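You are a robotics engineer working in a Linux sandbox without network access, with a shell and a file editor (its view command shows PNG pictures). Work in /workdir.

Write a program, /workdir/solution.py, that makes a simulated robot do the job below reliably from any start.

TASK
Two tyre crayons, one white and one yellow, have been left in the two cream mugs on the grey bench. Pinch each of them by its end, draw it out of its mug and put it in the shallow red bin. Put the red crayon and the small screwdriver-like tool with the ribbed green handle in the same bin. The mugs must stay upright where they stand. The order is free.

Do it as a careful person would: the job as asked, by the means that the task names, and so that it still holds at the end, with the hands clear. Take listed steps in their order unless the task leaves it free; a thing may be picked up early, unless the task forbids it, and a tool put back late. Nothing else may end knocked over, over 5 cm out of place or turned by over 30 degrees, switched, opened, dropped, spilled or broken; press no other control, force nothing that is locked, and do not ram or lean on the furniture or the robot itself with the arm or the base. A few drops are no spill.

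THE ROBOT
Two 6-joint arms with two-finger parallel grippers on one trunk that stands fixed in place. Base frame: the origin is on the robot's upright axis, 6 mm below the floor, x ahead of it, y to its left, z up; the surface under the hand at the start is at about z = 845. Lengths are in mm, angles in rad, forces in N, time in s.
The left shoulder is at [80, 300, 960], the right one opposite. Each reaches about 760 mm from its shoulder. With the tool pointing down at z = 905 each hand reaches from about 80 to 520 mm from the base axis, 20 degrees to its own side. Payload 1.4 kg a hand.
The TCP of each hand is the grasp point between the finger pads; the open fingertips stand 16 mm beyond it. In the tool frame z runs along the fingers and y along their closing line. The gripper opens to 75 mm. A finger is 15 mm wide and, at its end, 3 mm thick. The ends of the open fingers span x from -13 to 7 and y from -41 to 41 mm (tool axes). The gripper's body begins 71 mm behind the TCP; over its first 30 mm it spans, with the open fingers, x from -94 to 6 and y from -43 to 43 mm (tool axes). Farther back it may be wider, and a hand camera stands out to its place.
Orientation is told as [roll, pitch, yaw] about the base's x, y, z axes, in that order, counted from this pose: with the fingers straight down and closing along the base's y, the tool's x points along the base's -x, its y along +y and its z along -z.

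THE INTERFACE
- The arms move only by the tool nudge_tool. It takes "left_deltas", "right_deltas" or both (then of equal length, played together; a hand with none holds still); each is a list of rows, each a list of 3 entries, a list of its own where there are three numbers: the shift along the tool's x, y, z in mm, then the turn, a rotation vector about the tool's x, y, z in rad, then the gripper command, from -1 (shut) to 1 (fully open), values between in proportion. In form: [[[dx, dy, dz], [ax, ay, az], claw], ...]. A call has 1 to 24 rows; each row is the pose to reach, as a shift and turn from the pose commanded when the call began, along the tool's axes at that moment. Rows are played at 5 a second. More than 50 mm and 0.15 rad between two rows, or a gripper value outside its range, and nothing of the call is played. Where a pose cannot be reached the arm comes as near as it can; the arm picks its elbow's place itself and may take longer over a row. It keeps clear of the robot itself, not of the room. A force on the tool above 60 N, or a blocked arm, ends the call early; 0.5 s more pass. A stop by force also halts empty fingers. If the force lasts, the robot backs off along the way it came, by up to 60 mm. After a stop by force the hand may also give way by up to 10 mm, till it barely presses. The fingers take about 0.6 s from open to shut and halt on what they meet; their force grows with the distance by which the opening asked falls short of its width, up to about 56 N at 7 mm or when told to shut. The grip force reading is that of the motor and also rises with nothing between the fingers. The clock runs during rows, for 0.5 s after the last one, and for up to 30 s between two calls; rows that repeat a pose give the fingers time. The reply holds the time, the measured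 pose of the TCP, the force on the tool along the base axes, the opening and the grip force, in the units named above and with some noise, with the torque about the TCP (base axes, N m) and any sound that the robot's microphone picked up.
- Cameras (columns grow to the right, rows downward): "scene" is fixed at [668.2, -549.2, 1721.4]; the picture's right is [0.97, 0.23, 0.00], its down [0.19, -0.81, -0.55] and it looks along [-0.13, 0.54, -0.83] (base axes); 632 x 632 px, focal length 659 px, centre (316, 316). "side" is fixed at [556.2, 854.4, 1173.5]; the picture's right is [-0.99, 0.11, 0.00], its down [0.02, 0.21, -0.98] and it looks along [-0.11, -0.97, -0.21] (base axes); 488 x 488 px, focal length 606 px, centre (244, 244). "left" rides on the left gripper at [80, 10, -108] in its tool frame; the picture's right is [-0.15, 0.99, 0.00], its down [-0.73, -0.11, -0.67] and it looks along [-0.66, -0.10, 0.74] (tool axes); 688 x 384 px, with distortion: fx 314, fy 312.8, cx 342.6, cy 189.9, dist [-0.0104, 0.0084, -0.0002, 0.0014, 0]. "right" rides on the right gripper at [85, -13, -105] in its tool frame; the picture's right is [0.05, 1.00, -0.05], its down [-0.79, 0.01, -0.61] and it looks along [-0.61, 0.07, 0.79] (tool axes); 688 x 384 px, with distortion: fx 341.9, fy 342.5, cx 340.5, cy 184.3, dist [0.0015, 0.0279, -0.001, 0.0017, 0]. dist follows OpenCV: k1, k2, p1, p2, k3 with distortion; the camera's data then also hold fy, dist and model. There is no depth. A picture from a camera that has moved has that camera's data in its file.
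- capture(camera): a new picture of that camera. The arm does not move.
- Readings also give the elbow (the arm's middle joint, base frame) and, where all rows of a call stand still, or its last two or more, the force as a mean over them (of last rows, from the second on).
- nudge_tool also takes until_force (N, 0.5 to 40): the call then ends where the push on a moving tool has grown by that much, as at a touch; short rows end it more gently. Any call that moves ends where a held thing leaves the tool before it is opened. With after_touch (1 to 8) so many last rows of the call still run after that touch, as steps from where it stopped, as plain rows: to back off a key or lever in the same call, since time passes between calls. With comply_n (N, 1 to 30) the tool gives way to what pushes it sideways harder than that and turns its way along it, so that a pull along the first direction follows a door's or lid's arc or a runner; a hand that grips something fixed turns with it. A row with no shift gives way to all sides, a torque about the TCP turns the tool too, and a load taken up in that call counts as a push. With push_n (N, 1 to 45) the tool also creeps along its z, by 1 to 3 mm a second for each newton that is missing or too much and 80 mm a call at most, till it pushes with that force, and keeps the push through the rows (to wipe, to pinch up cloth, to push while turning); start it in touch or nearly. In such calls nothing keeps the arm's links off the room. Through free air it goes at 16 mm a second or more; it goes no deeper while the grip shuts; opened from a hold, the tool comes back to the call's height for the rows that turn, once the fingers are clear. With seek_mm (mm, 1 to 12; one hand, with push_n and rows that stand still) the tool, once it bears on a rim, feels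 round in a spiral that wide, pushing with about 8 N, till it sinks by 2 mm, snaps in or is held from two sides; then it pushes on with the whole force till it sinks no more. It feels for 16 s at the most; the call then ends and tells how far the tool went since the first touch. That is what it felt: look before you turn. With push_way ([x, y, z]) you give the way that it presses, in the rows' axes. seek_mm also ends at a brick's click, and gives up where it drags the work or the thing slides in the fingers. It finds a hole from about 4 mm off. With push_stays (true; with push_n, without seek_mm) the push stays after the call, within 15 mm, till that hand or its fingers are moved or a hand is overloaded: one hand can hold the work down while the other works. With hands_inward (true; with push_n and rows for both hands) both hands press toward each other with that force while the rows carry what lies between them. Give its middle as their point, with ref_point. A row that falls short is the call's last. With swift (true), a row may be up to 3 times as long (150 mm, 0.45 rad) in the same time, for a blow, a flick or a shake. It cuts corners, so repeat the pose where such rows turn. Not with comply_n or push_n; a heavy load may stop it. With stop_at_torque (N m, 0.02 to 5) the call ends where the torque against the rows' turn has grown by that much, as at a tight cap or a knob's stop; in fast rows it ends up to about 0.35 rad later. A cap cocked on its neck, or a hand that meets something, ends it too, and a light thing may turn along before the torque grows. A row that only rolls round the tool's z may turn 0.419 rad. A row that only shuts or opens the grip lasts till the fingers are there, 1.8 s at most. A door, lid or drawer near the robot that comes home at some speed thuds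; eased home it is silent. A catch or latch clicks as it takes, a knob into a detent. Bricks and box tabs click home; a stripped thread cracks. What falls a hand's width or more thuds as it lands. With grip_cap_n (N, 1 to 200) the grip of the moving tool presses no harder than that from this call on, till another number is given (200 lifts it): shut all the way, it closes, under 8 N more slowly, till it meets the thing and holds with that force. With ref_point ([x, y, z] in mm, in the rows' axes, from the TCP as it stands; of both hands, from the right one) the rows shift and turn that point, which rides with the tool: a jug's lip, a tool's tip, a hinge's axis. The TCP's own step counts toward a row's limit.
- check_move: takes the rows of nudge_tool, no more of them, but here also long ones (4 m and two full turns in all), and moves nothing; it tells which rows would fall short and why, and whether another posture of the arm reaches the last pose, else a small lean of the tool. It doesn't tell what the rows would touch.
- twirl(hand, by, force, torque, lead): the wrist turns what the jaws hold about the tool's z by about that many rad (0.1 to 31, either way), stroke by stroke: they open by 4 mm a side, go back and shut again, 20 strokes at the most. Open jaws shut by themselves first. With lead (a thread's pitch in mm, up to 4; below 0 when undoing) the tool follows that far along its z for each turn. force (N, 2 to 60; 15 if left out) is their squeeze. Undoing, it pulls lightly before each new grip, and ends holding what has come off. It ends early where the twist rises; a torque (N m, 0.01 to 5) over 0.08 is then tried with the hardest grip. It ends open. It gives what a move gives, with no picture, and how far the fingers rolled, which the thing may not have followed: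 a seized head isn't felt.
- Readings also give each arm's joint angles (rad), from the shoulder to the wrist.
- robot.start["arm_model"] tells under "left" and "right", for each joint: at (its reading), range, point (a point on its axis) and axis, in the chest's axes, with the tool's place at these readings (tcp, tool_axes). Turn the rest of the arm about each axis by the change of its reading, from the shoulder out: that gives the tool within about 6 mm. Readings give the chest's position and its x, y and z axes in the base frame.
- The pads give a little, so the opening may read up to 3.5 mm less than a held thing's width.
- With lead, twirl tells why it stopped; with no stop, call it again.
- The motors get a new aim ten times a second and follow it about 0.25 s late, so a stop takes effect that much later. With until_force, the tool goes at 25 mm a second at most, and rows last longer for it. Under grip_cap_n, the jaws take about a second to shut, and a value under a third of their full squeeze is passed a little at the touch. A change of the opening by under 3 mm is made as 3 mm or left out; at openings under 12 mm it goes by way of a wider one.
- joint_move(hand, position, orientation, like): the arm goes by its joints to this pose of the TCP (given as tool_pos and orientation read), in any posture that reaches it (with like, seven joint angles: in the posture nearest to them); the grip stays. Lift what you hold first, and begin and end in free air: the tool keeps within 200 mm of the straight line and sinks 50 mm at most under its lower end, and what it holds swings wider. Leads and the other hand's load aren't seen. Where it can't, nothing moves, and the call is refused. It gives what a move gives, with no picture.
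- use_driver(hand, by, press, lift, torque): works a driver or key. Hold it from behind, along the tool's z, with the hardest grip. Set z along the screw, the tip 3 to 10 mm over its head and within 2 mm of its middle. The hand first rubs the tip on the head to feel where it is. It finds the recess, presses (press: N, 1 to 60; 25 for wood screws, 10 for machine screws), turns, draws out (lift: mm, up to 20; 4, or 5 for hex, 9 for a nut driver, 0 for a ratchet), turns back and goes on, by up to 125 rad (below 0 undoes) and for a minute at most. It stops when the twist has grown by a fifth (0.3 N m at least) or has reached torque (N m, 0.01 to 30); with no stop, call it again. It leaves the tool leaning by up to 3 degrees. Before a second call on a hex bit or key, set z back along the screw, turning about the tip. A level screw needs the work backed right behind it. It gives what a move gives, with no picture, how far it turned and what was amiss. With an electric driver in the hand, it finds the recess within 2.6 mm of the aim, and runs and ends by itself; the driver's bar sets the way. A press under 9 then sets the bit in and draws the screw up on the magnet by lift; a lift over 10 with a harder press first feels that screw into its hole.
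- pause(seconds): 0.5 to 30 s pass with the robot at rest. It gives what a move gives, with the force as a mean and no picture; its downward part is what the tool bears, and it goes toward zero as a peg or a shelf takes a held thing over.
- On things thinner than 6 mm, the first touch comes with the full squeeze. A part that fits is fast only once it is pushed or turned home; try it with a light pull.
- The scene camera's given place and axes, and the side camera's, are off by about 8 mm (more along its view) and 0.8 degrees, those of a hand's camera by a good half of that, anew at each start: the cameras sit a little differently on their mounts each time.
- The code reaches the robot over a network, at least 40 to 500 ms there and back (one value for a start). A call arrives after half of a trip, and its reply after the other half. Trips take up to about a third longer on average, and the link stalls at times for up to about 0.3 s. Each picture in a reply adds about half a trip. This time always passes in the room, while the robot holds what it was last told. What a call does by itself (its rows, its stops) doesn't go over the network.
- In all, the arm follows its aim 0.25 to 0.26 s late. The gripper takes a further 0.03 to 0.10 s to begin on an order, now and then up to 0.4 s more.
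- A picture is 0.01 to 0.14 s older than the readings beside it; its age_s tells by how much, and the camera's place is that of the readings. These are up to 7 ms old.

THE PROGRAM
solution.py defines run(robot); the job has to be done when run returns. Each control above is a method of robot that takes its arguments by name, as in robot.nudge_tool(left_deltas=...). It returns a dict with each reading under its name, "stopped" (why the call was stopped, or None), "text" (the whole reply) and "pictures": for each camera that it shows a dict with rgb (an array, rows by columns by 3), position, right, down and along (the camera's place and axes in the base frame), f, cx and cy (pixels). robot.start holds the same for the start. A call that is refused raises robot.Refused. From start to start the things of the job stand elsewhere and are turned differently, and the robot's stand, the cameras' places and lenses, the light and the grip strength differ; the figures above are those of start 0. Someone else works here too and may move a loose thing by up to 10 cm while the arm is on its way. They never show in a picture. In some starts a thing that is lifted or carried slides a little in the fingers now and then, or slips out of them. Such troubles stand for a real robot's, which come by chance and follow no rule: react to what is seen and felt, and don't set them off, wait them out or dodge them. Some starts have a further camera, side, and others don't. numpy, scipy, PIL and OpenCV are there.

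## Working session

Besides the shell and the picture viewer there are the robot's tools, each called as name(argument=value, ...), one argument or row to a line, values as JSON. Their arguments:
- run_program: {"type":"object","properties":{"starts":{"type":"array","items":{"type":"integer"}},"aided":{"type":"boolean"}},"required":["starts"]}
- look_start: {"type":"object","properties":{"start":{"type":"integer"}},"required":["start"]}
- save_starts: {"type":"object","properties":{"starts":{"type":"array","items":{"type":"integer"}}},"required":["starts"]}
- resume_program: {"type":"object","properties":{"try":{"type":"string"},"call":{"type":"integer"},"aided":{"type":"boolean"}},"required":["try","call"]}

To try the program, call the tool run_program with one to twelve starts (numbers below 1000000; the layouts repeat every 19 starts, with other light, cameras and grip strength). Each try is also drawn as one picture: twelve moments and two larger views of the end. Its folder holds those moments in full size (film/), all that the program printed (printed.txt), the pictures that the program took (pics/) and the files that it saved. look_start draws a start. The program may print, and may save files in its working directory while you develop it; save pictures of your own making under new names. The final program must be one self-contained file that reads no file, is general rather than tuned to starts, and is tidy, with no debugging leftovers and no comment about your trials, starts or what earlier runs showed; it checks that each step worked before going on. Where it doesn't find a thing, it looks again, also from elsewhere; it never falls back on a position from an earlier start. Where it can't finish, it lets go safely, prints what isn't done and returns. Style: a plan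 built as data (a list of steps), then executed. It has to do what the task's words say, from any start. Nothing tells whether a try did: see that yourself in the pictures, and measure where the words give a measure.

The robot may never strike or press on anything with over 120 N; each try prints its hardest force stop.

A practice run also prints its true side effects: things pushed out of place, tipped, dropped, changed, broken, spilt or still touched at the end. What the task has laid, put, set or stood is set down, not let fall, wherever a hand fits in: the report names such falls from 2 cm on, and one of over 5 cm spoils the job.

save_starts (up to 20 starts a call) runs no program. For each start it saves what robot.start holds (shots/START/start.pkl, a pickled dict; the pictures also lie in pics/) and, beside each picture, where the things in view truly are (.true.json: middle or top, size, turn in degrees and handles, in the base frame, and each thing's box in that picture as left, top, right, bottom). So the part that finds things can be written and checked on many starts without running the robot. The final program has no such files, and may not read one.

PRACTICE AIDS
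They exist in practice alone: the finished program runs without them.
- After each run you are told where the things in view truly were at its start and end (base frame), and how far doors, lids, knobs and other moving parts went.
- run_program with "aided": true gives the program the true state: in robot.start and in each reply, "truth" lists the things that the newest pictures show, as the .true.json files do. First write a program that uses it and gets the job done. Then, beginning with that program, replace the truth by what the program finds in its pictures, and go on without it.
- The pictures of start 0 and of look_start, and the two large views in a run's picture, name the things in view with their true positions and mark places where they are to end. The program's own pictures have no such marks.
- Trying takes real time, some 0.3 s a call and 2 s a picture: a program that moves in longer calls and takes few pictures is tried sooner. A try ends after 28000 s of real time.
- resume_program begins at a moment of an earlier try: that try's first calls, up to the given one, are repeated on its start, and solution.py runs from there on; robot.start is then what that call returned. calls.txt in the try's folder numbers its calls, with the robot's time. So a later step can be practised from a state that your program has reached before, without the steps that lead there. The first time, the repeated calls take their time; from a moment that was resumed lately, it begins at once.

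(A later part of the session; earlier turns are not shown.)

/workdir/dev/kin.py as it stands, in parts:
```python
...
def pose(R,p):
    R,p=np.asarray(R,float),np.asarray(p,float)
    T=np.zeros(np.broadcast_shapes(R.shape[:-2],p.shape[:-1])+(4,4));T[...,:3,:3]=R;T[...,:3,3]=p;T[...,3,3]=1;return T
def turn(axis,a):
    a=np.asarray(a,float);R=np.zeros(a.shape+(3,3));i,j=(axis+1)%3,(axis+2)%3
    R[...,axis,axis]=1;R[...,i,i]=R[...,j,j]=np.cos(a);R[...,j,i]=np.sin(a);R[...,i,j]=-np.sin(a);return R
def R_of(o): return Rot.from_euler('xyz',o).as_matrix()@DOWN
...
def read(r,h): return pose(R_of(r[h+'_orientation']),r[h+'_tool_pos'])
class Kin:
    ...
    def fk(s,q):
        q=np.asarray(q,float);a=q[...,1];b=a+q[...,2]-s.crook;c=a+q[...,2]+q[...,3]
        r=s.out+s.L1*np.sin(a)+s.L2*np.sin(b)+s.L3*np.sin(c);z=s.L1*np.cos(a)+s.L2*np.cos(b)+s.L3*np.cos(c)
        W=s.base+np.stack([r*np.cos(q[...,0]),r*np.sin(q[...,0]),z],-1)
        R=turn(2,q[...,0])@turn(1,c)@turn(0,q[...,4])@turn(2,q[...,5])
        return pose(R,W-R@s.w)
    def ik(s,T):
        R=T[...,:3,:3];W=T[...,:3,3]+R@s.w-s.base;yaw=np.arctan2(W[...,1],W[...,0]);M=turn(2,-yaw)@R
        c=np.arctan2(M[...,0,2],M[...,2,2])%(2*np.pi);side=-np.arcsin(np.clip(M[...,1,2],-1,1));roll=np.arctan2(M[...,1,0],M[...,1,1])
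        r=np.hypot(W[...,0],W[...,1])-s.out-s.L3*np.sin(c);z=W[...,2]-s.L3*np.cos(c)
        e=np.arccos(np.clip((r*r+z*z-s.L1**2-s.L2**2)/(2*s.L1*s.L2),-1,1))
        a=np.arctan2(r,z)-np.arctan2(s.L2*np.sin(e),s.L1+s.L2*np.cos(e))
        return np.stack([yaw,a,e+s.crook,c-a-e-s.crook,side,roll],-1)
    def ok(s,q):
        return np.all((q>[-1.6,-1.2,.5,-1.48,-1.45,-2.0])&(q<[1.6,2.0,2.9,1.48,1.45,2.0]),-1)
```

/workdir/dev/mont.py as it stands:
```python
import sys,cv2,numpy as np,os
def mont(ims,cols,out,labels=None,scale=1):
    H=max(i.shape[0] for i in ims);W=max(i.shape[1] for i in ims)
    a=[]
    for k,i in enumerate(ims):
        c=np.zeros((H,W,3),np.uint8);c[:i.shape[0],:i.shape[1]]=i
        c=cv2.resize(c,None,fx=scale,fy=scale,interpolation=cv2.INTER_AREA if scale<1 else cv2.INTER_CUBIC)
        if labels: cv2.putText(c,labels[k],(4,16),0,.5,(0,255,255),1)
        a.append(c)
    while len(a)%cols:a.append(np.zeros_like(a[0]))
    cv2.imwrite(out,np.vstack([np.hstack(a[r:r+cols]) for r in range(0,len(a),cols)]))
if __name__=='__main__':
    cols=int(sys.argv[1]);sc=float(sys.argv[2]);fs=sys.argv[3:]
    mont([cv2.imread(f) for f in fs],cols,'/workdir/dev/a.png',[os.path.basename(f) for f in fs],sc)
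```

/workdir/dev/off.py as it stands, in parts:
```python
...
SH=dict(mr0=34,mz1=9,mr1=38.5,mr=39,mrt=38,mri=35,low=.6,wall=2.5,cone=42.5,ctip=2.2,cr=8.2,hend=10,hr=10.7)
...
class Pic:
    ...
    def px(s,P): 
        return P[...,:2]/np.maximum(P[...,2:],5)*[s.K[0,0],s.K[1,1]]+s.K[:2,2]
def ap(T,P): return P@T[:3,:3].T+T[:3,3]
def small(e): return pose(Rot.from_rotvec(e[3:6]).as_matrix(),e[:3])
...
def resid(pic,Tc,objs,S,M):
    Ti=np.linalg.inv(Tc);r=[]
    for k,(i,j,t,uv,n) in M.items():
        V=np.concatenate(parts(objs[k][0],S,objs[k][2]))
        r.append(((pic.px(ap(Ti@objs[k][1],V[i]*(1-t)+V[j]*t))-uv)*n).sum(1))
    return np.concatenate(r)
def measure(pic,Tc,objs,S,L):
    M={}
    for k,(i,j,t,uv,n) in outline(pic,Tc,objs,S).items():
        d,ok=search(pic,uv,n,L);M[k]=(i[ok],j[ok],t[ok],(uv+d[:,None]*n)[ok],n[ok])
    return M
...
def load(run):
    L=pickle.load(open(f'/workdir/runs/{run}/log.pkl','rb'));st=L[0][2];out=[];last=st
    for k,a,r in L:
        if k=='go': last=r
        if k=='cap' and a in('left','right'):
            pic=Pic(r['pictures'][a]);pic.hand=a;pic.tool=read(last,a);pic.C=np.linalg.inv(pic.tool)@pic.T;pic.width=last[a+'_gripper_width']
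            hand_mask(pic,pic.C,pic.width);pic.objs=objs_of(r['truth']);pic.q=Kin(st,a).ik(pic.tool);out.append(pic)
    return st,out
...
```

```bash
cd /workdir && sed -i 's/^SH=dict.*/SH=dict(mr0=35.8,mz1=3.2,mr1=38.1,mr=40.1,mrt=38.7,mri=35,low=.52,wall=2.5,cone=41,ctip=1.8,cr=8.1,hend=8,hr=10.7)/' dev/off.py && cat > dev/bund2.py <<'EOF'
from off import *
def grav(K,q):
    def U(q):
        T=K.fk(q);a=q[1];b=a+q[2]-K.crook
        return 1.0*(T@[-44,0,-110,1])[2]+1.4*.5*K.L1*np.cos(a)+1.3*(K.L1*np.cos(a)+.65*K.L2*np.cos(b))
    return -np.array([U(q+d)-U(q) for d in np.eye(6)*1e-4])/1e-4*9.81e-3
for run in sys.argv[1:]:
    st,pics=load(run);Ks={h:Kin(st,h) for h in('left','right')}
    base=max((p.objs for p in pics[3:]),key=len);keys=[k for k in SH if k not in('mri','wall')]
    no=len(base);ns=len(keys);ng=ns+3+4*no;na=17;N=len(pics)
    for p in pics: p.g=grav(Ks[p.hand],p.q)
    def unpack(x):
        S=dict(SH);S.update({k:SH[k]+x[i] for i,k in enumerate(keys)})
        o=[(k,T@small(np.r_[x[ns+3+4*i:ns+6+4*i],0,0,x[ns+6+4*i]/57]),None if sz is None else np.array(sz)+x[ns:ns+3]) for i,(k,T,sz) in enumerate(base)]
        return S,o
    def cam(x,k):
        p=pics[k];a=x[ng+na*(p.hand=='right'):][:na];d=x[ng+2*na+6*k:][:6]
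        return Ks[p.hand].fk(p.q+np.radians(a[:6]+d+np.r_[0,a[12:17]]*p.g))@p.C@small(np.r_[a[6:9],np.radians(a[9:12])])
    sig=np.r_[np.full(ns,1.),np.full(ng-ns,.7),np.tile(np.r_[1,1.5,1.5,3,3,3,4,4,6,.4,.4,.4,.2,.2,.5,1,1],2),np.tile([.1,.1,.1,.3,.3,.3],N)]
    x=np.zeros(len(sig));Ms={}
    def solve(ks,L,n=2):
        global x
        for _ in range(n):
            S,o=unpack(x);H=np.diag(sig**-2.);g=x*sig**-2.
            for k in ks:
                p=pics[k];idx=np.r_[np.arange(ng) if L<2.5 else np.zeros(0,int),ng+na*(p.hand=='right')+np.arange(na),ng+2*na+6*k+np.arange(6)]
                def f(x): S,o=unpack(x);return resid(p,cam(x,k),o,S,Ms[k])
                r=f(x)
                if k not in Js or Js[k].shape!=(len(r),len(idx)) : Js[k]=np.array([f(x+1e-3*np.eye(len(x))[i])-r for i in idx]).T/1e-3
                J=Js[k];w=1/(1+(r/(L/4))**2)/(L/4)**2;H[np.ix_(idx,idx)]+=J.T@(J*w[:,None]);g[idx]+=J.T@(w*r)
            x=x-np.linalg.solve(H,g)
        return H
    Js={};es=pickle.load(open(f'/workdir/dev/{run}.e','rb'));good=[]
    S,o=unpack(x)
    for k,p in enumerate(pics):
        Ms[k]=measure(p,p.T@small(es[k]),o,S,3);r=resid(p,p.T@small(es[k]),o,S,Ms[k])
        if np.median(np.abs(r))<.55: good.append(k)
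    for L in(60,20,8,4): solve(good,L)
    for L in(10,6,4,3,2,2):
        S,o=unpack(x);Js={}
        for k,p in enumerate(pics): Ms[k]=measure(p,cam(x,k),o,S,L)
        H=solve(range(N),L)
    sd=np.sqrt(np.diag(np.linalg.inv(H)));S,o=unpack(x)
    print(run,{k:round(float(v),2) for k,v in S.items()},x[ns:ng])
    for j in range(2): print('arm',x[ng+na*j:][:na],'\n sd',sd[ng+na*j:][:na])
    for k,p in enumerate(pics): print(' ',p.hand[0],''.join('+' if v>0 else '-' for v in p.q-pics[k-1].q),p.g[3:],x[ng+2*na+6*k:][:6],np.median(np.abs(resid(p,cam(x,k),o,S,Ms[k]))).round(2))
    print(sd[-6:])
    pickle.dump(([cam(x,k) for k in range(N)],o,S),open(f'/workdir/dev/{run}.cams','wb'))
EOF
cd dev; time python3 bund2.py 003_start13 003_start4 003_start7
```

```text
003_start13 {'mr0': 35.85, 'mz1': 2.65, 'mr1': 38.19, 'mr': 40.28, 'mrt': 38.79, 'mri': 35.0, 'low': 0.53, 'wall': 2.5, 'cone': 40.0, 'ctip': 1.93, 'cr': 7.97, 'hend': 4.82, 'hr': 10.75} [-0.25 -0.8  -2.32  2.12  0.39 -0.41  0.35 -0.05 -0.36 -0.54 -0.1   1.48 -1.25 -0.71  0.23  0.39 -0.95  0.63  0.36  2.01  0.36  0.43  0.13]
arm [-0.03  1.13 -1.25  1.69 -1.46 -1.85 -3.25  0.04  3.06 -0.34 -0.18 -0.1  -0.02  0.1   0.08 -0.11 -0.  ] 
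 sd [0.08 0.21 0.75 0.3  0.15 0.4  0.92 0.49 0.74 0.12 0.27 0.3  0.03 0.14 0.37 0.56 1.  ]
arm [  0.89  -0.04  -0.52   0.66   3.4    2.86   3.2   -0.31 -10.41   0.24  -0.24  -0.18   0.02   0.11   0.06  -0.05  -0.  ] 
 sd [0.07 0.19 0.75 0.3  0.13 0.4  0.99 0.47 0.68 0.12 0.25 0.31 0.03 0.14 0.43 0.47 1.  ]
  l --+-+- [ 0.33 -0.29  0.  ] [ 0.05 -0.12 -0.1  -0.05 -0.24 -0.14] 0.28
  l --+--+ [ 0.75 -0.12 -0.  ] [ 0.06  0.01  0.02 -0.02 -0.05  0.06] 0.14
  l ++-+++ [ 0.3  -0.22  0.  ] [-0.02 -0.05 -0.06 -0.01  0.24  0.07] 0.15
  l --+--+ [ 0.52 -0.05 -0.  ] [ 0.02 -0.02  0.01  0.03 -0.16 -0.19] 0.23
  l ++-+++ [ 0.24 -0.34  0.  ] [-0.06  0.03 -0.02 -0.12  0.13  0.09] 0.2
  l -+---+ [ 0.53 -0.11 -0.  ] [ 0.11  0.01  0.01 -0.   -0.25  0.05] 0.19
  l +-+--+ [ 0.71 -0.02 -0.  ] [-0.13 -0.03  0.07  0.02  0.22  0.09] 0.18
  l -+-+-+ [ 0.53  0.1  -0.  ] [ 0.1  -0.04 -0.03  0.06  0.11 -0.06] 0.16
  l +-+-++ [ 0.75  0.04 -0.  ] [-0.06 -0.03  0.14 -0.16  0.36  0.11] 0.15
  l -+-+++ [ 0.47  0.04 -0.  ] [ 0.02  0.05  0.04  0.12 -0.26  0.07] 0.14
  l +-+-++ [ 0.67 -0.09 -0.  ] [-0.1  -0.   -0.14  0.12  0.23 -0.03] 0.18
  l -+-+++ [ 0.41 -0.14 -0.  ] [ 0.03  0.05  0.02 -0.04 -0.37 -0.13] 0.15
  l -+---+ [ 0.5   0.09 -0.  ] [ 0.05  0.08  0.04  0.11 -0.2   0.09] 0.16
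  l +-+-++ [ 0.57 -0.23 -0.  ] [-0.07  0.08 -0.01 -0.05  0.24 -0.09] 0.19
  r +++--- [ 0.57 -0.14 -0.  ] [-0.02  0.07  0.07 -0.18  0.08  0.01] 0.19
  r -+-+-+ [ 0.4   0.15 -0.  ] [ 0.06 -0.03 -0.02  0.02  0.03 -0.02] 0.21
  r +-+-++ [ 0.58  0.08 -0.  ] [-0.01 -0.02 -0.03  0.03  0.17  0.11] 0.15
  r -----+ [ 0.81  0.14 -0.  ] [ 0.04  0.    0.01  0.08 -0.05  0.05] 0.15
  r -+-+-+ [ 0.49  0.28 -0.  ] [ 0.    0.03  0.   -0.03 -0.22  0.03] 0.17
  r +-+-++ [ 0.62 -0.07 -0.  ] [-0.01  0.05  0.03 -0.04 -0.1   0.09] 0.19
  r -+-+-+ [ 0.58  0.11 -0.  ] [-0.11 -0.    0.    0.05 -0.27 -0.05] 0.15
  r +-+--+ [ 0.5   0.21 -0.  ] [-0.06  0.03 -0.02 -0.06  0.27 -0.01] 0.14
  r +-+-++ [ 0.61 -0.17 -0.  ] [ 0.02  0.06  0.01 -0.    0.03  0.07] 0.16
  r -+-+-+ [ 0.59  0.1  -0.  ] [ 0.04 -0.05  0.01  0.04 -0.08 -0.11] 0.15
  r --+--+ [ 0.58  0.18 -0.  ] [ 0.04 -0.01  0.03 -0.04 -0.   -0.1 ] 0.19
  r ++-+-+ [0.47 0.2  0.  ] [-0.09 -0.09 -0.07  0.12  0.2  -0.  ] 0.18
  r +-+-++ [ 0.5  -0.23 -0.  ] [ 0.02 -0.02  0.01  0.1  -0.   -0.04] 0.18
  r -+-+-+ [0.33 0.26 0.  ] [ 0.09 -0.03 -0.05 -0.07 -0.02 -0.01] 0.17
[0.07 0.08 0.09 0.18 0.19 0.12]
003_start4 {'mr0': 35.33, 'mz1': 3.06, 'mr1': 38.15, 'mr': 40.15, 'mrt': 38.26, 'mri': 35.0, 'low': 0.5, 'wall': 2.5, 'cone': 40.98, 'ctip': 1.22, 'cr': 7.73, 'hend': 7.57, 'hr': 10.64} [-1.66 -1.35 -1.76 -0.96  0.39 -0.55 -0.52 -1.97  0.32  0.18 -0.06 -1.19  1.07 -0.14  0.19  0.62  2.72  0.88 -0.14  0.37  1.6   1.21  0.41]
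arm [ 0.87 -3.95  2.48 -3.69  2.4  -4.44 -1.21  5.23 -9.5   0.05 -0.01 -0.07  0.24  0.06 -0.21  0.67 -0.  ] 
 sd [0.07 0.18 0.66 0.25 0.13 0.4  0.92 0.39 0.55 0.09 0.23 0.32 0.02 0.12 0.31 0.51 1.  ]
arm [ 0.64 -1.03  0.37 -1.54  0.55 -1.6  -0.82  3.96  1.   -0.56  0.05 -0.01  0.1  -0.04  0.42  0.36  0.  ] 
 sd [0.07 0.18 0.76 0.29 0.16 0.4  0.97 0.58 0.58 0.14 0.26 0.32 0.02 0.14 0.39 0.46 1.  ]
  l -+--+- [ 0.7  -0.23 -0.  ] [ 0.05 -0.09 -0.02 -0.09 -0.16  0.01] 0.24
  l --++-+ [ 0.76 -0.12 -0.  ] [-0.14  0.06  0.02 -0.11 -0.23 -0.14] 0.19
  l -+-+-+ [ 0.37  0.22 -0.  ] [-0.15  0.12  0.1  -0.01  0.14 -0.27] 0.23
  l +--+++ [ 0.29 -0.22 -0.  ] [ 0.03 -0.1  -0.    0.06 -0.01  0.04] 0.27
  l --+-++ [ 0.87 -0.22 -0.  ] [-0.12  0.09  0.   -0.22 -0.09 -0.05] 0.25
  l +--+-+ [ 0.7  -0.26 -0.  ] [-0.3   0.12  0.01 -0.16  0.07 -0.02] 0.19
  l ++-+-+ [ 0.51 -0.14 -0.  ] [ 0.52 -0.17 -0.2   0.18  0.27  0.65] 0.32
  l -+-+++ [ 0.54 -0.21 -0.  ] [ 0.28 -0.24 -0.15  0.22 -0.1   0.16] 0.37
  l -+--++ [ 0.56 -0.25 -0.  ] [ 0.31 -0.    0.03 -0.08 -0.18  0.07] 0.21
  l --+--+ [ 1.02 -0.04  0.  ] [-0.07 -0.12  0.01  0.15  0.08 -0.  ] 0.27
  l +-+-++ [ 0.93 -0.14  0.  ] [-0.34 -0.   -0.01  0.02 -0.07 -0.14] 0.31
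  l +--+-+ [ 0.27 -0.13  0.  ] [-0.22  0.07  0.1  -0.08  0.25 -0.19] 0.27
  l +-+-++ [ 0.57 -0.23  0.  ] [ 0.01 -0.06 -0.06  0.25  0.11  0.18] 0.17
  l -+-+-+ [0.59 0.15 0.  ] [ 0.15  0.31  0.18 -0.18 -0.08 -0.34] 0.25
  r +-+--- [ 0.32  0.22 -0.  ] [ 0.22 -0.05 -0.01  0.12  0.03  0.13] 0.21
  r -+-+-+ [ 0.48  0.28 -0.  ] [ 0.06 -0.1  -0.04 -0.   -0.1  -0.21] 0.21
  r +-++-+ [ 0.16  0.32 -0.  ] [-0.23 -0.1  -0.02  0.04 -0.   -0.02] 0.2
  r +-+-++ [ 0.5   0.22 -0.  ] [ 0.05  0.05 -0.03 -0.1   0.19  0.18] 0.17
  r +-+-++ [ 0.76 -0.19 -0.  ] [ 0.03  0.04 -0.01  0.21  0.    0.04] 0.19
  r -+-+-+ [ 0.35  0.28 -0.  ] [ 0.13  0.09  0.03 -0.31 -0.04  0.02] 0.23
  r ++--++ [ 0.45  0.2  -0.  ] [-0.24  0.04  0.03 -0.18 -0.08 -0.09] 0.24
  r -+-+-+ [ 0.39  0.31 -0.  ] [-0.03  0.01  0.01 -0.17 -0.18 -0.15] 0.25
  r --+-++ [ 0.59 -0.05 -0.  ] [-0.02 -0.01 -0.04  0.16 -0.32 -0.18] 0.19
  r +-+--+ [ 0.58  0.18 -0.  ] [-0.01 -0.07 -0.06  0.15  0.24  0.08] 0.22
  r ++-+-+ [ 0.46  0.2  -0.  ] [ 0.02  0.02  0.01 -0.2   0.18  0.27] 0.21
  r --+--+ [ 0.62  0.26 -0.  ] [-0.04 -0.1  -0.04  0.21 -0.   -0.2 ] 0.17
  r ++-+++ [ 0.66 -0.04 -0.  ] [ 0.04 -0.02  0.07  0.04  0.16  0.1 ] 0.28
  r +-++++ [ 0.52 -0.23 -0.  ] [ 0.04  0.16  0.12  0.02 -0.06  0.02] 0.28
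[0.08 0.07 0.08 0.17 0.2  0.14]
003_start7 {'mr0': 35.17, 'mz1': 3.84, 'mr1': 37.94, 'mr': 40.14, 'mrt': 38.95, 'mri': 35.0, 'low': 0.51, 'wall': 2.5, 'cone': 38.58, 'ctip': 1.22, 'cr': 8.45, 'hend': 7.93, 'hr': 10.6} [-0.31 -1.01 -1.01 -0.38 -1.92  0.84 -0.74 -0.67 -0.6  -0.02 -0.29 -3.15 -0.41 -0.91 -0.01 -0.71  1.18  0.55 -0.12  0.07 -2.17 -1.52  0.11]
arm [ 0.03 -2.2   1.73 -2.46  1.18 -0.8   3.2   5.11 13.56 -0.22 -0.13 -0.23  0.18  0.09  0.07  0.31  0.  ] 
 sd [0.08 0.17 0.79 0.28 0.14 0.41 0.83 0.51 0.65 0.11 0.27 0.3  0.02 0.16 0.4  0.55 1.  ]
arm [-1.56  4.61 -2.87  5.7   0.07  1.16  2.7  -0.96 -3.68  0.26  0.05 -0.05 -0.16  0.07  0.21 -1.11  0.  ] 
 sd [0.07 0.22 0.73 0.28 0.14 0.4  0.89 0.54 0.61 0.11 0.25 0.31 0.03 0.14 0.39 0.56 1.  ]
  l --+++- [ 0.35 -0.08  0.  ] [ 0.1   0.01  0.03 -0.   -0.33  0.17] 0.19
  l -+---+ [ 0.53  0.06 -0.  ] [ 0.08  0.09  0.11 -0.03 -0.02 -0.29] 0.25
  l ++-+++ [ 0.3  -0.22  0.  ] [-0.11  0.12  0.08 -0.29 -0.34 -0.37] 0.27
  l --+--+ [ 0.52 -0.05 -0.  ] [ 0.2  -0.09 -0.03  0.1   0.18  0.13] 0.33
  l ++-+++ [ 0.24 -0.34  0.  ] [-0.06 -0.03 -0.02  0.17  0.13  0.5 ] 0.2
  l -+---+ [ 0.44 -0.08 -0.  ] [-0.18  0.05  0.05  0.19 -0.01  0.27] 0.21
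  l +-+--+ [ 0.38 -0.02 -0.  ] [-0.3   0.14  0.1  -0.11 -0.13 -0.02] 0.28
  l +-++++ [ 0.23 -0.31 -0.  ] [ 0.25  0.07 -0.01 -0.21  0.22  0.29] 0.22
  l -+-+-+ [ 0.29 -0.21 -0.  ] [-0.07 -0.08 -0.01  0.11  0.02  0.15] 0.3
  l +-+--+ [ 0.48  0.01 -0.  ] [-0.01  0.04 -0.05  0.01  0.08 -0.02] 0.21
  l +++-++ [ 0.54 -0.18 -0.  ] [-0.14 -0.   -0.04 -0.14 -0.03 -0.09] 0.34
  l -+-+++ [ 0.29 -0.24 -0.  ] [-0.07 -0.13 -0.18  0.09 -0.23 -0.36] 0.22
  l ++---+ [ 0.5  -0.09 -0.  ] [ 0.14 -0.11 -0.01  0.02  0.28 -0.26] 0.16
  l --+--+ [ 0.67  0.08 -0.  ] [ 0.17 -0.07 -0.    0.07  0.19 -0.12] 0.19
  r ++-++- [0.18 0.01 0.  ] [-0.24 -0.08 -0.08 -0.28  0.15 -0.31] 0.44
  r -+---+ [0.52 0.24 0.  ] [ 0.02 -0.05  0.02  0.3   0.9  -0.36] 0.65
  r ++-+++ [0.43 0.16 0.  ] [ 0.17  0.23  0.06 -0.54 -0.95  0.3 ] 0.17
  r +-+-++ [0.57 0.08 0.  ] [ 0.01 -0.02 -0.02 -0.27 -0.11 -0.22] 0.45
  r -+-+-+ [0.36 0.25 0.  ] [ 0.03  0.2   0.05 -0.18 -0.69 -0.15] 0.2
  r --+--+ [0.53 0.29 0.  ] [-0.1   0.04  0.08  0.23  0.5  -0.22] 0.47
  r +-+-++ [0.51 0.21 0.  ] [-0.13  0.14  0.07 -0.4  -0.29  0.07] 0.26
  r ++-+-+ [ 0.36  0.28 -0.  ] [ 0.16 -0.22 -0.19  0.81  0.07  0.36] 0.28
  r --+-+- [0.58 0.22 0.  ] [ 0.29  0.01 -0.08 -0.12 -0.2   0.37] 0.36
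  r ---+-+ [ 0.39  0.29 -0.  ] [ 0.33 -0.23 -0.15  0.29  0.12  0.32] 0.47
  r +--+++ [ 0.45  0.21 -0.  ] [-0.28  0.2   0.11 -0.2  -0.16 -0.18] 0.28
  r +-+-++ [ 0.78 -0.17  0.  ] [-0.16 -0.13  0.2   0.13  0.38  0.51] 0.61
  r -+-+-+ [ 0.37  0.06 -0.  ] [-0.15  0.04  0.02 -0.02  0.25 -0.38] 0.16
  r -+---+ [ 0.53  0.17 -0.  ] [ 0.04 -0.12 -0.1   0.28  0.03 -0.12] 0.37
[0.06 0.07 0.08 0.15 0.15 0.11]
real	0m10.324s
user	0m14.039s
sys	0m0.386s
```

```bash
cd /workdir/dev && python3 -c "
from off import *
st,pics=load('003_start13')
a=[]
for h in('left','right'):
  for w in (75,38,0):
    ps=[p for p in pics if p.hand==h and abs(p.width-w)<2]
    im=np.mean([p.rgb for p in ps],0);im=(255*(im/255)**.6).astype(np.uint8)[...,::-1]
    p=ps[0];Ci=np.linalg.inv(p.C);print(h,p.width,p.C[:3,3])
    if w==75:
        k=2.6;big=cv2.resize(im,None,fx=k,fy=k,interpolation=cv2.INTER_CUBIC)
        for sg in(1,-1):
            for P in ([7,37.5,16],[-8,37.5,16],[7,37.5,-40],[-70,37.5,-40],[0,37.5,0]):
                u=p.px(ap(Ci,np.array(P)*[1,sg,1.]));cv2.circle(big,tuple((u*k).astype(int)),3,(0,0,255),-1)
        a.append(big[300:])
cv2.imwrite('a.png',np.vstack(a))
for s in range(20):
    st=pickle.load(open(f'../shots/{s}/start.pkl','rb'))
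    print(s,[( (np.linalg.inv(read(st,h))@Pic(st['pictures'][h]).T)[:3,2:].T.ravel(),st['pictures'][h]['f'],st['pictures'][h]['dist'][0].item(),st['pictures'][h]['rgb'].shape[0],st['pictures'][h]['model']) for h in('left','right')])
"
```

```text
left 75.0 [  84.79   12.45 -104.32]
left 38.0 [  84.69   12.31 -104.24]
left 0.0 [  85.09   12.42 -104.1 ]
right 75.0 [  90.39   -2.4  -107.37]
right 38.0 [  90.15   -2.67 -107.52]
right 0.0 [  90.04   -2.72 -107.53]
0 [(array([  -0.66,   -0.1 ,    0.74,   81.18,   10.25, -106.97]), 314.0, -0.0104, 384, 'radial'), (array([  -0.61,    0.07,    0.79,   86.3 ,  -12.92, -104.94]), 341.9, 0.0015, 384, 'radial')]
1 [(array([  -0.57,   -0.04,    0.82,   87.69,    4.52, -102.84]), 281.4, 0.0116, 384, 'radial'), (array([  -0.65,    0.03,    0.76,   82.79,   -8.82, -103.51]), 295.9, 0.025, 384, 'radial')]
2 [(array([  -0.59,    0.  ,    0.81,   86.14,   11.03, -104.81]), 362.7, -0.0103, 384, 'radial'), (array([  -0.66,    0.04,    0.75,   76.77,   -6.19, -101.47]), 309.2, 0.0314, 384, 'radial')]
3 [(array([  -0.54,   -0.12,    0.83,   78.92,    4.22, -101.17]), 341.8, -0.0109, 384, 'radial'), (array([  -0.63,   -0.  ,    0.78,   85.6 ,   -3.58, -101.32]), 333.2, 0.0273, 384, 'radial')]
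4 [(array([  -0.56,   -0.1 ,    0.82,   87.6 ,    2.28, -102.89]), 318.8, 0.0122, 384, 'radial'), (array([  -0.6 ,    0.12,    0.79,   88.63,   -3.82, -106.44]), 365.7, -0.015, 384, 'radial')]
5 [(array([  -0.65,    0.  ,    0.76,   86.59,   14.26, -106.94]), 326.6, -0.0008, 384, 'radial'), (array([  -0.58,    0.09,    0.81,   90.03,   -4.37, -106.7 ]), 362.3, 0.0285, 384, 'radial')]
6 [(array([  -0.59,   -0.01,    0.8 ,   86.98,   13.22, -103.22]), 294.6, 0.0124, 384, 'radial'), (array([  -0.54,    0.06,    0.84,   88.09,   -7.58, -104.7 ]), 371.0, 0.0016, 384, 'radial')]
7 [(array([  -0.67,   -0.01,    0.74,   81.38,    8.38, -101.73]), 373.6, -0.0237, 384, 'radial'), (array([  -0.61,   -0.  ,    0.79,   78.43,   -7.49, -102.07]), 346.0, -0.0108, 384, 'radial')]
8 [(array([  -0.62,   -0.01,    0.78,   85.79,   13.89, -102.3 ]), 348.3, -0.023, 384, 'radial'), (array([  -0.6 ,    0.13,    0.79,   90.06,   -9.22, -106.94]), 327.6, 0.0429, 384, 'radial')]
9 [(array([  -0.58,   -0.01,    0.81,   78.64,    2.47, -101.5 ]), 303.9, 0.0001, 384, 'radial'), (array([  -0.65,   -0.  ,    0.76,   85.91,  -10.2 , -103.92]), 340.6, 0.007, 384, 'radial')]
10 [(array([  -0.62,   -0.11,    0.77,   84.05,   12.82, -106.05]), 320.5, 0.0069, 384, 'radial'), (array([  -0.58,    0.07,    0.81,   82.19,   -9.05, -103.18]), 320.3, 0.0089, 384, 'radial')]
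11 [(array([  -0.56,   -0.06,    0.82,   88.08,    4.19, -102.81]), 356.0, 0.0288, 384, 'radial'), (array([  -0.59,   -0.  ,    0.81,   82.49,   -6.42, -103.12]), 345.6, 0.0016, 384, 'radial')]
12 [(array([  -0.63,   -0.07,    0.78,   80.47,    8.14, -102.42]), 286.9, 0.002, 384, 'radial'), (array([  -0.6 ,    0.03,    0.8 ,   81.77,   -6.68, -102.48]), 328.7, 0.0462, 384, 'radial')]
13 [(array([  -0.66,   -0.03,    0.75,   84.6 ,   12.57, -104.36]), 296.8, 0.007, 384, 'radial'), (array([  -0.61,    0.12,    0.78,   90.49,   -2.46, -107.4 ]), 299.2, -0.0099, 384, 'radial')]
14 [(array([  -0.54,   -0.05,    0.84,   84.31,   11.71, -103.47]), 294.0, -0.0045, 384, 'radial'), (array([  -0.62,    0.02,    0.78,   79.46,  -11.89, -103.72]), 298.8, -0.0031, 384, 'radial')]
15 [(array([  -0.66,    0.  ,    0.75,   85.26,    7.8 , -105.67]), 358.7, 0.0301, 384, 'radial'), (array([  -0.61,    0.01,    0.8 ,   88.16,   -7.67, -107.42]), 284.3, 0.0548, 384, 'radial')]
16 [(array([  -0.58,   -0.08,    0.81,   84.09,    5.36, -106.83]), 370.7, 0.006, 384, 'radial'), (array([  -0.61,    0.03,    0.79,   81.31,   -8.74, -101.52]), 307.1, -0.0147, 384, 'radial')]
17 [(array([  -0.66,   -0.03,    0.75,   82.52,    2.33, -102.75]), 371.1, -0.0167, 384, 'radial'), (array([  -0.67,    0.02,    0.75,   84.31,  -13.24, -105.36]), 322.5, 0.021, 384, 'radial')]
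18 [(array([  -0.57,   -0.06,    0.82,   82.88,    9.52, -103.46]), 283.8, 0.0272, 384, 'radial'), (array([  -0.58,    0.02,    0.82,   80.91,   -2.49, -105.63]), 338.5, 0.015, 384, 'radial')]
19 [(array([  -0.54,   -0.08,    0.84,   83.99,    5.81, -102.53]), 359.3, -0.0034, 384, 'radial'), (array([  -0.57,    0.05,    0.82,   82.7 ,   -4.91, -102.14]), 349.4, 0.0302, 384, 'radial')]
```

View /workdir/dev/a.png

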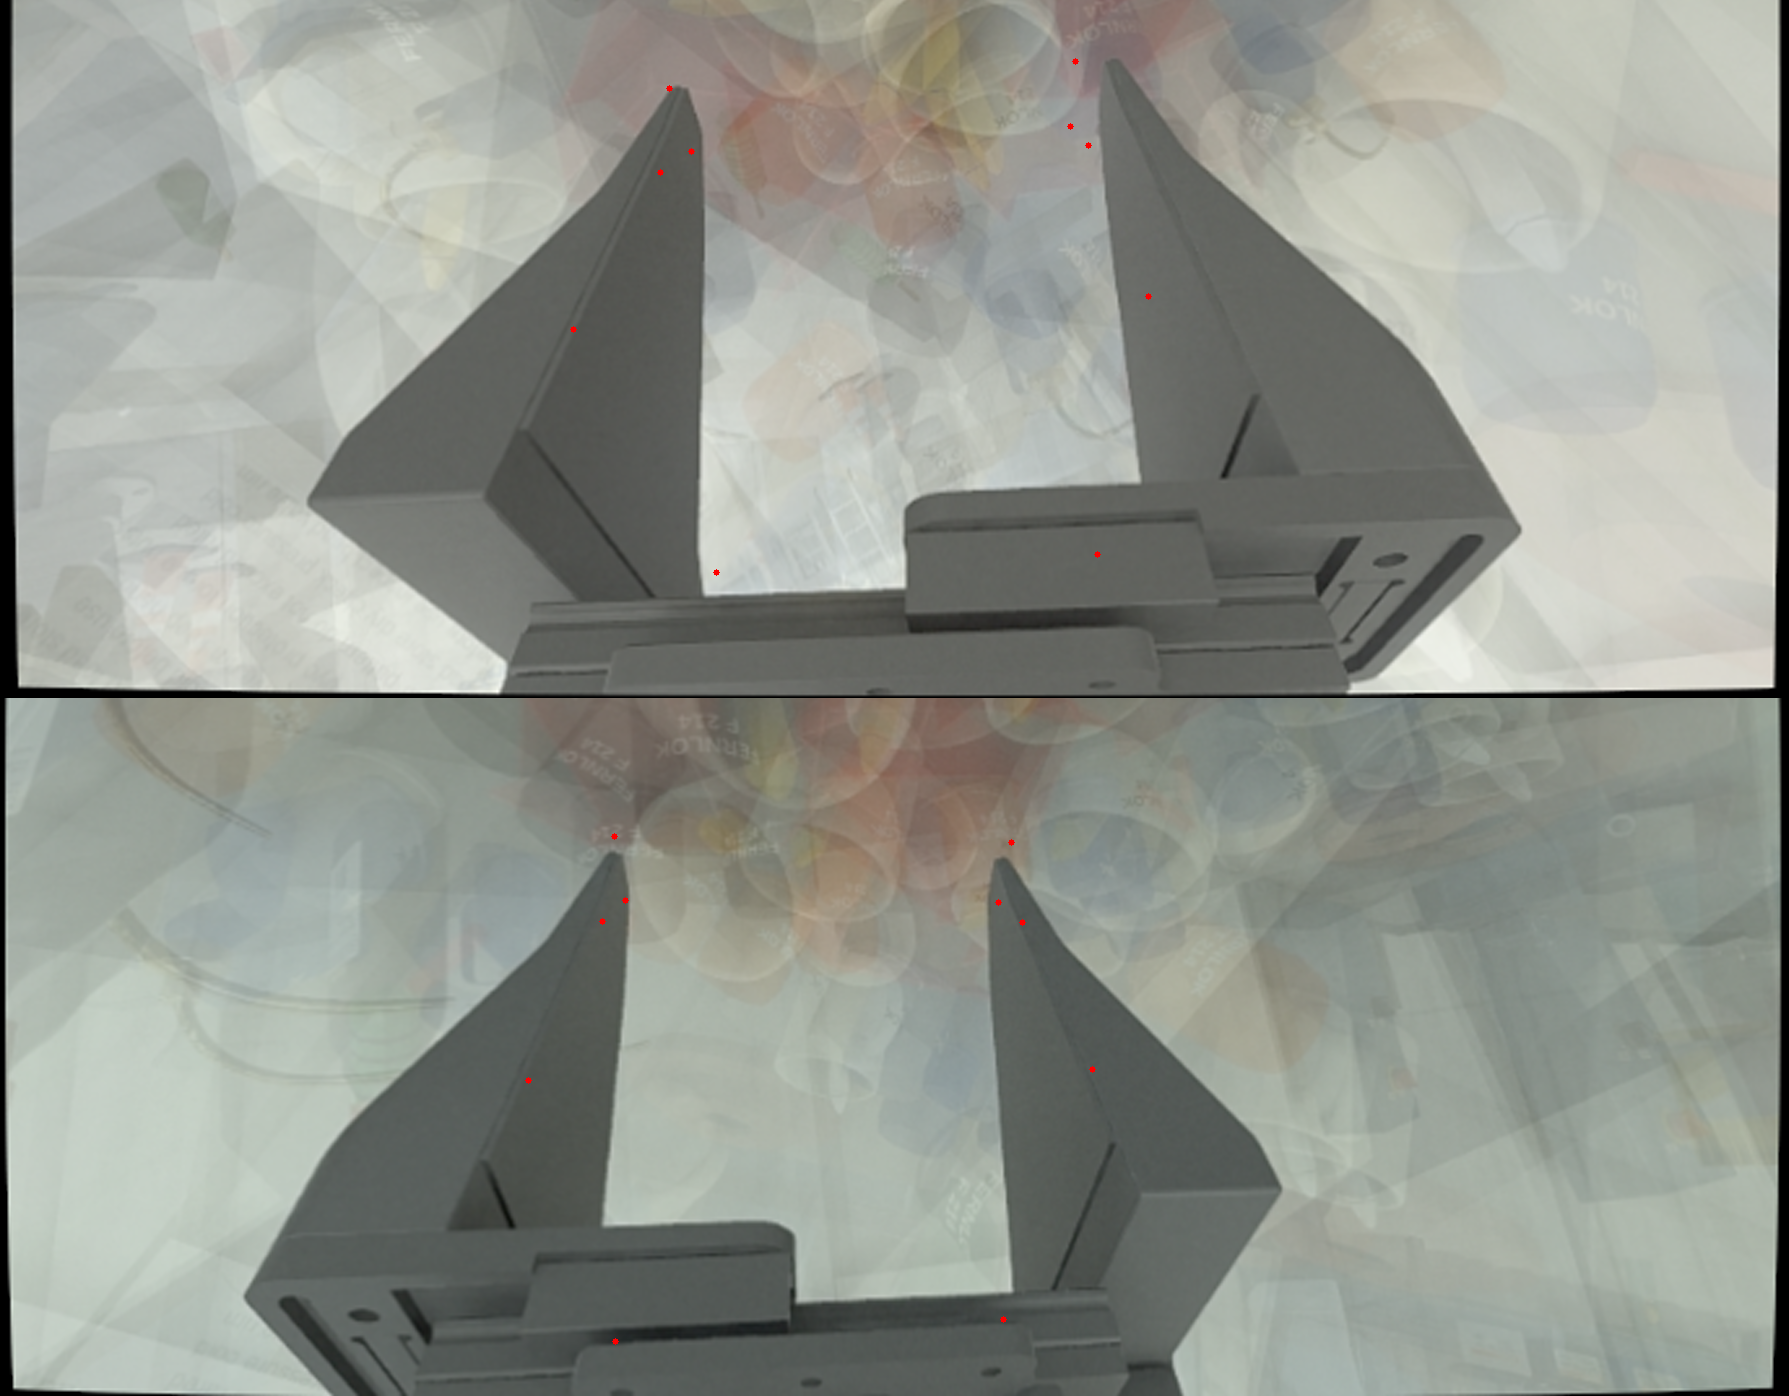

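```bash
cd /workdir && cat > dev/expbase.py <<'EOF'
LOG=[]
class X:
    def __init__(s,robot):
        np.set_printoptions(precision=3,suppress=True,linewidth=170)
        s.robot=robot;s.st=st=robot.start; LOG.append(('start',None,st))
        s.K={h:Kin(st,h) for h in('left','right')};s.cmd={h:read(st,h) for h in s.K}
    def go(s,h,q,claw=1,hold=1,**kw):
        K,cmd=s.K,s.cmd
        q=np.array(q,float)
        if q.shape==(4,4): q=K[h].ik(q)
        assert K[h].ok(q),q
        q0=K[h].ik(cmd[h]);T=K[h].fk(q);D=np.linalg.inv(cmd[h])@T
        n=int(max(np.linalg.norm(D[:3,3])/25,Rot.from_matrix(D[:3,:3]).magnitude()/.1,np.abs(q-q0).max()/.1))+1
        if n>20:
            s.go(h,(q+q0)/2,claw,0); return s.go(h,q,claw,hold)
        Ds=np.linalg.inv(cmd[h])@K[h].fk(np.linspace(q0,q,n+1)[1:])
        rows=[[D[:3,3].tolist(),Rot.from_matrix(D[:3,:3]).as_rotvec().tolist(),claw] for D in Ds]
        r=s.robot.nudge_tool(**{h+'_deltas':rows+[rows[-1]]*hold},**kw); cmd[h]=T
        LOG.append(('go',(h,q.copy(),claw),r))
        if r['stopped'] or any('reach' in k for k in r): print(r['text'])
        return r
    def cap(s,c):
        r=s.robot.capture(camera=c); LOG.append(('cap',c,r)); return r
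    def up(s,h):
        T=s.cmd[h].copy();T[2,3]+=100;s.go(h,T)
def run(robot):
    try: main(X(robot))
    finally: pickle.dump(LOG,open('log.pkl','wb'))
EOF
cat > dev/exp3.py <<'EOF'
def main(x):
    h='left';x.up(h)
    c=x.st['pictures']['side']['position'];p=np.array([530,570,1060.])
    v=c-(p+[-30,0,30]);v/=np.linalg.norm(v);z=np.array([.7,0,-.7]);z-=v*(z@v);z/=np.linalg.norm(z)
    R=np.c_[np.cross(v,z),v,z]
    for roll in(0,np.pi/2,-np.pi/2):
        T=pose(R@turn(2,roll),p);q=x.K[h].ik(T);print(q)
        if not x.K[h].ok(q): continue
        for claw in(1,-1):
            x.go(h,T,claw,4);x.cap('side')
    x.go(h,[0,.5,1.,.3,0,0])
    for claw in(1,.5,0,-.5,-1):
        r=x.go(h,[0,.5,1.,.3,0,0],claw,4);x.cap(h);print(r[h+'_gripper_width'],r[h+'_finger_force'])
    # touch the bench with the right hand at several tilts
    h='right';x.up(h)
    for a,px in((0,470),(.5,520),(.85,600),(1.05,640)):
        x.go(h,pose(R_of([0,-a,0]),[px,-350,920]),-.3)
        for z in(890,880,874,868,862,856,850,844,838,830):
            r=x.go(h,pose(R_of([0,-a,0]),[px,-350,z]),-.3);print(a,z,r[h+'_tool_pos'],r[h+'_orientation'],r[h+'_force'])
        x.cap('scene');x.cap(h)
        x.go(h,pose(R_of([0,-a,0]),[px,-350,920]),-.3)
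EOF
cat dev/kin.py dev/expbase.py dev/exp3.py > solution.py
cd dev; python3 - <<'EOF'
s=open('bund2.py').read()
s=s.replace("na=17","na=29").replace("return Ks[p.hand].fk(p.q+np.radians(a[:6]+d+np.r_[0,a[12:17]]*p.g))@p.C@","B=pose(np.eye(3),Ks[p.hand].base)\n        return B@small(np.r_[a[20:23],np.radians(a[23:26])])@np.linalg.inv(B)@Ks[p.hand].fk(p.q+np.radians(a[:6]+d+np.r_[0,a[12:17]]*p.g))@small(np.r_[a[26:29],np.radians(a[17:20])])@p.C@").replace(".2,.2,.5,1,1]",".2,.2,.5,1,1,3,3,3,10,10,10,2,2,.001,.001,.001,.001]")
open('bund3.py','w').write(s)
EOF
python3 bund3.py 003_start13 003_start4 003_start7 | grep -v "^  l"
```

```text
003_start13 {'mr0': 35.79, 'mz1': 2.74, 'mr1': 38.17, 'mr': 40.28, 'mrt': 38.83, 'mri': 35.0, 'low': 0.53, 'wall': 2.5, 'cone': 39.83, 'ctip': 1.81, 'cr': 8.0, 'hend': 4.81, 'hr': 10.74} [-0.29 -0.86 -2.46  2.04 -0.39 -0.14  0.22 -0.24 -0.7  -0.38 -0.21  1.32 -1.05 -0.59  0.13 -0.12 -0.21  0.66  0.34  1.52  0.27  0.47  0.05]
arm [-0.19  0.38  0.07  1.8  -1.06 -1.83 -3.57  1.42  2.3  -0.04 -0.08 -0.01  0.04  0.07  0.13  0.42  0.    0.17 -0.37 -0.23  7.98  0.07 -1.9   0.08 -0.94 -0.   -0.   -0.   -0.  ] 
 sd [0.16 0.3  0.91 0.6  0.23 1.97 1.78 1.1  0.83 0.39 0.39 0.4  0.03 0.14 0.37 0.62 1.   0.41 0.41 2.   1.39 1.43 2.72 0.24 0.32 0.   0.   0.   0.  ]
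arm [  0.76  -0.15  -0.18   0.95   3.3    1.92   2.78  -0.85 -10.64   0.02   0.05   0.01   0.05   0.08   0.08   0.55  -0.     0.38   0.28   0.91   2.65   2.19  -2.15   0.2   -0.6    0.     0.
   0.    -0.  ] 
 sd [0.15 0.27 0.86 0.42 0.19 1.98 1.82 1.19 0.83 0.38 0.38 0.4  0.03 0.14 0.43 0.55 1.   0.4  0.4  2.   1.18 1.43 1.88 0.19 0.27 0.   0.   0.   0.  ]
  r +++--- [ 0.57 -0.14 -0.  ] [-0.02  0.04  0.07 -0.05 -0.04  0.14] 0.2
  r -+-+-+ [ 0.4   0.15 -0.  ] [ 0.07 -0.   -0.    0.04  0.02 -0.05] 0.2
  r +-+-++ [ 0.58  0.08 -0.  ] [-0.03 -0.02 -0.02  0.1   0.05  0.13] 0.14
  r -----+ [ 0.81  0.14 -0.  ] [ 0.04  0.02  0.    0.08  0.01 -0.07] 0.15
  r -+-+-+ [ 0.49  0.28 -0.  ] [ 0.03  0.01  0.   -0.05 -0.09 -0.08] 0.17
  r +-+-++ [ 0.62 -0.07 -0.  ] [-0.02  0.05  0.04 -0.05 -0.12  0.08] 0.18
  r -+-+-+ [ 0.58  0.11 -0.  ] [-0.08  0.01  0.01 -0.04 -0.1  -0.11] 0.15
  r +-+--+ [ 0.5   0.21 -0.  ] [-0.07  0.02 -0.01 -0.03  0.14 -0.  ] 0.14
  r +-+-++ [ 0.61 -0.17 -0.  ] [0.01 0.05 0.   0.01 0.01 0.13] 0.18
  r -+-+-+ [ 0.59  0.1  -0.  ] [ 0.05 -0.02  0.01 -0.04 -0.03 -0.12] 0.16
  r --+--+ [ 0.58  0.18 -0.  ] [ 0.04 -0.02  0.02 -0.02  0.03 -0.11] 0.17
  r ++-+-+ [0.47 0.2  0.  ] [-0.09 -0.08 -0.07  0.07  0.12  0.04] 0.19
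  r +-+-++ [ 0.5  -0.23 -0.  ] [ 0.01 -0.05 -0.02  0.07 -0.    0.05] 0.18
  r -+-+-+ [0.33 0.26 0.  ] [ 0.08 -0.02 -0.02 -0.08  0.04 -0.01] 0.19
[0.07 0.08 0.09 0.18 0.2  0.12]
003_start4 {'mr0': 36.24, 'mz1': 2.71, 'mr1': 38.39, 'mr': 40.49, 'mrt': 38.92, 'mri': 35.0, 'low': 0.5, 'wall': 2.5, 'cone': 41.06, 'ctip': 1.56, 'cr': 7.75, 'hend': 8.34, 'hr': 10.68} [-0.49 -0.75 -1.58  0.63 -1.73 -1.58 -0.46 -0.31 -0.09 -0.26 -0.05  0.74  1.   -0.55 -0.04 -0.3   0.07  0.64 -0.36  1.02  0.26  1.72  0.35]
arm [  1.32   0.17  -0.83  -3.61   3.15  -2.74  -1.93   1.34  -5.09  -0.04  -0.01  -0.03   0.08   0.08  -0.07   0.31  -0.     0.09   0.07  -1.87 -18.57   7.31   4.38   0.74  -0.63   0.     0.
  -0.    -0.  ] 
 sd [0.13 0.26 0.72 0.41 0.16 1.97 1.77 1.1  0.69 0.39 0.39 0.4  0.02 0.13 0.32 0.57 1.   0.4  0.4  2.   1.45 1.13 2.17 0.16 0.3  0.   0.   0.   0.  ]
arm [ 0.18 -0.28 -0.7  -1.41  0.24 -1.14 -1.89  4.07  1.15 -0.1  -0.03 -0.01  0.08  0.05  0.31  0.43  0.   -0.54 -0.4  -0.56 -6.89  0.38  1.86 -0.61 -0.34  0.   -0.   -0.   -0.  ] 
 sd [0.14 0.24 0.84 0.48 0.19 1.98 1.8  1.19 0.71 0.39 0.39 0.4  0.02 0.14 0.4  0.48 1.   0.42 0.41 2.   1.31 1.26 2.26 0.16 0.26 0.   0.   0.   0.  ]
  r +-+--- [ 0.32  0.22 -0.  ] [ 0.05 -0.01  0.03  0.16 -0.1  -0.08] 0.18
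  r -+-+-+ [ 0.48  0.28 -0.  ] [ 0.05  0.08  0.02 -0.18 -0.1  -0.1 ] 0.18
  r +-++-+ [ 0.16  0.32 -0.  ] [-0.21 -0.02  0.    0.04  0.05 -0.09] 0.21
  r +-+-++ [ 0.5   0.22 -0.  ] [-0.   -0.02 -0.05 -0.02  0.14  0.14] 0.17
  r +-+-++ [ 0.76 -0.19 -0.  ] [ 0.01  0.03  0.01  0.14 -0.02  0.06] 0.18
  r -+-+-+ [ 0.35  0.28 -0.  ] [ 0.12 -0.04 -0.04 -0.22 -0.05 -0.04] 0.2
  r ++--++ [ 0.45  0.2  -0.  ] [-0.18 -0.02 -0.02 -0.25 -0.11 -0.05] 0.24
  r -+-+-+ [ 0.39  0.31 -0.  ] [ 0.02 -0.03 -0.03 -0.25 -0.23 -0.12] 0.21
  r --+-++ [ 0.59 -0.05 -0.  ] [ 0.08  0.13  0.02  0.04 -0.21 -0.14] 0.18
  r +-+--+ [ 0.58  0.18 -0.  ] [-0.01 -0.04 -0.02  0.18  0.26  0.11] 0.2
  r ++-+-+ [ 0.46  0.2  -0.  ] [ 0.   -0.08 -0.05 -0.02  0.24  0.16] 0.2
  r --+--+ [ 0.62  0.26 -0.  ] [ 0.05  0.02  0.01  0.19  0.09 -0.08] 0.16
  r ++-+++ [ 0.66 -0.04 -0.  ] [ 0.02 -0.01  0.03  0.05  0.1   0.14] 0.23
  r +-++++ [ 0.52 -0.23 -0.  ] [-0.02  0.01  0.07  0.12 -0.08  0.08] 0.25
[0.08 0.08 0.09 0.18 0.2  0.15]
003_start7 {'mr0': 35.44, 'mz1': 3.12, 'mr1': 38.05, 'mr': 40.29, 'mrt': 38.87, 'mri': 35.0, 'low': 0.52, 'wall': 2.5, 'cone': 38.6, 'ctip': 1.31, 'cr': 8.49, 'hend': 8.6, 'hr': 10.89} [-0.05 -0.59 -0.66  0.9  -0.03  0.3  -0.11  0.05  0.35 -0.02  0.22 -0.18 -0.46 -1.07  0.28 -0.04  0.14  0.88 -0.17  0.64  0.   -0.06 -0.24]
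arm [ 0.28 -0.52 -0.45 -0.48  1.2  -0.35  1.39  2.91 16.84 -0.07  0.04 -0.01  0.13 -0.03  0.17  1.14  0.    0.37  0.01 -0.82 -2.65  1.51 -4.99 -0.31 -0.85  0.   -0.    0.    0.  ] 
 sd [0.16 0.29 0.97 0.69 0.2  1.97 1.73 1.02 0.81 0.39 0.39 0.4  0.03 0.16 0.4  0.6  1.   0.41 0.4  1.99 1.31 1.11 2.94 0.16 0.27 0.   0.   0.   0.  ]
arm [ 0.73  0.9   0.04  6.51 -0.07  2.03  3.64 -3.29 -1.98  0.08  0.06  0.   -0.1  -0.01  0.27 -0.25  0.    0.76 -0.37  0.68 25.53 -7.5  -2.34  0.33  0.52  0.    0.    0.    0.  ] 
 sd [0.15 0.29 0.85 0.46 0.22 1.97 1.75 1.13 0.74 0.39 0.39 0.4  0.04 0.14 0.39 0.62 1.   0.4  0.4  2.   1.15 1.08 2.27 0.2  0.29 0.   0.   0.   0.  ]
  r ++-++- [0.18 0.01 0.  ] [ 0.01 -0.05  0.06 -0.08 -0.12  0.18] 0.18
  r -+---+ [0.52 0.24 0.  ] [ 0.15 -0.01 -0.01  0.06  0.17  0.07] 0.23
  r ++-+++ [0.43 0.16 0.  ] [-0.02 -0.   -0.04  0.08  0.06  0.06] 0.14
  r +-+-++ [0.57 0.08 0.  ] [-0.02  0.02  0.04 -0.02  0.13  0.18] 0.11
  r -+-+-+ [0.36 0.25 0.  ] [ 0.13  0.03 -0.11  0.03  0.08 -0.03] 0.23
  r --+--+ [0.53 0.29 0.  ] [ 0.03  0.09  0.13  0.06 -0.17 -0.11] 0.18
  r +-+-++ [0.51 0.21 0.  ] [-0.2  -0.02 -0.06 -0.03  0.11 -0.15] 0.21
  r ++-+-+ [ 0.36  0.28 -0.  ] [ 0.   -0.11  0.13  0.47 -0.01  0.1 ] 0.29
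  r --+-+- [0.58 0.22 0.  ] [ 0.01  0.01 -0.04  0.04 -0.07 -0.14] 0.26
  r ---+-+ [ 0.39  0.29 -0.  ] [ 0.05 -0.03 -0.   -0.19 -0.18 -0.1 ] 0.19
  r +--+++ [ 0.45  0.21 -0.  ] [-0.23 -0.04  0.01 -0.16 -0.07 -0.04] 0.21
  r +-+-++ [ 0.78 -0.17  0.  ] [0.02 0.02 0.04 0.2  0.04 0.06] 0.16
  r -+-+-+ [ 0.37  0.06 -0.  ] [ 0.07  0.03 -0.05 -0.24 -0.09  0.01] 0.12
  r -+---+ [ 0.53  0.17 -0.  ] [ 0.01  0.06 -0.11 -0.16  0.13 -0.08] 0.18
[0.06 0.07 0.08 0.15 0.15 0.11]
```

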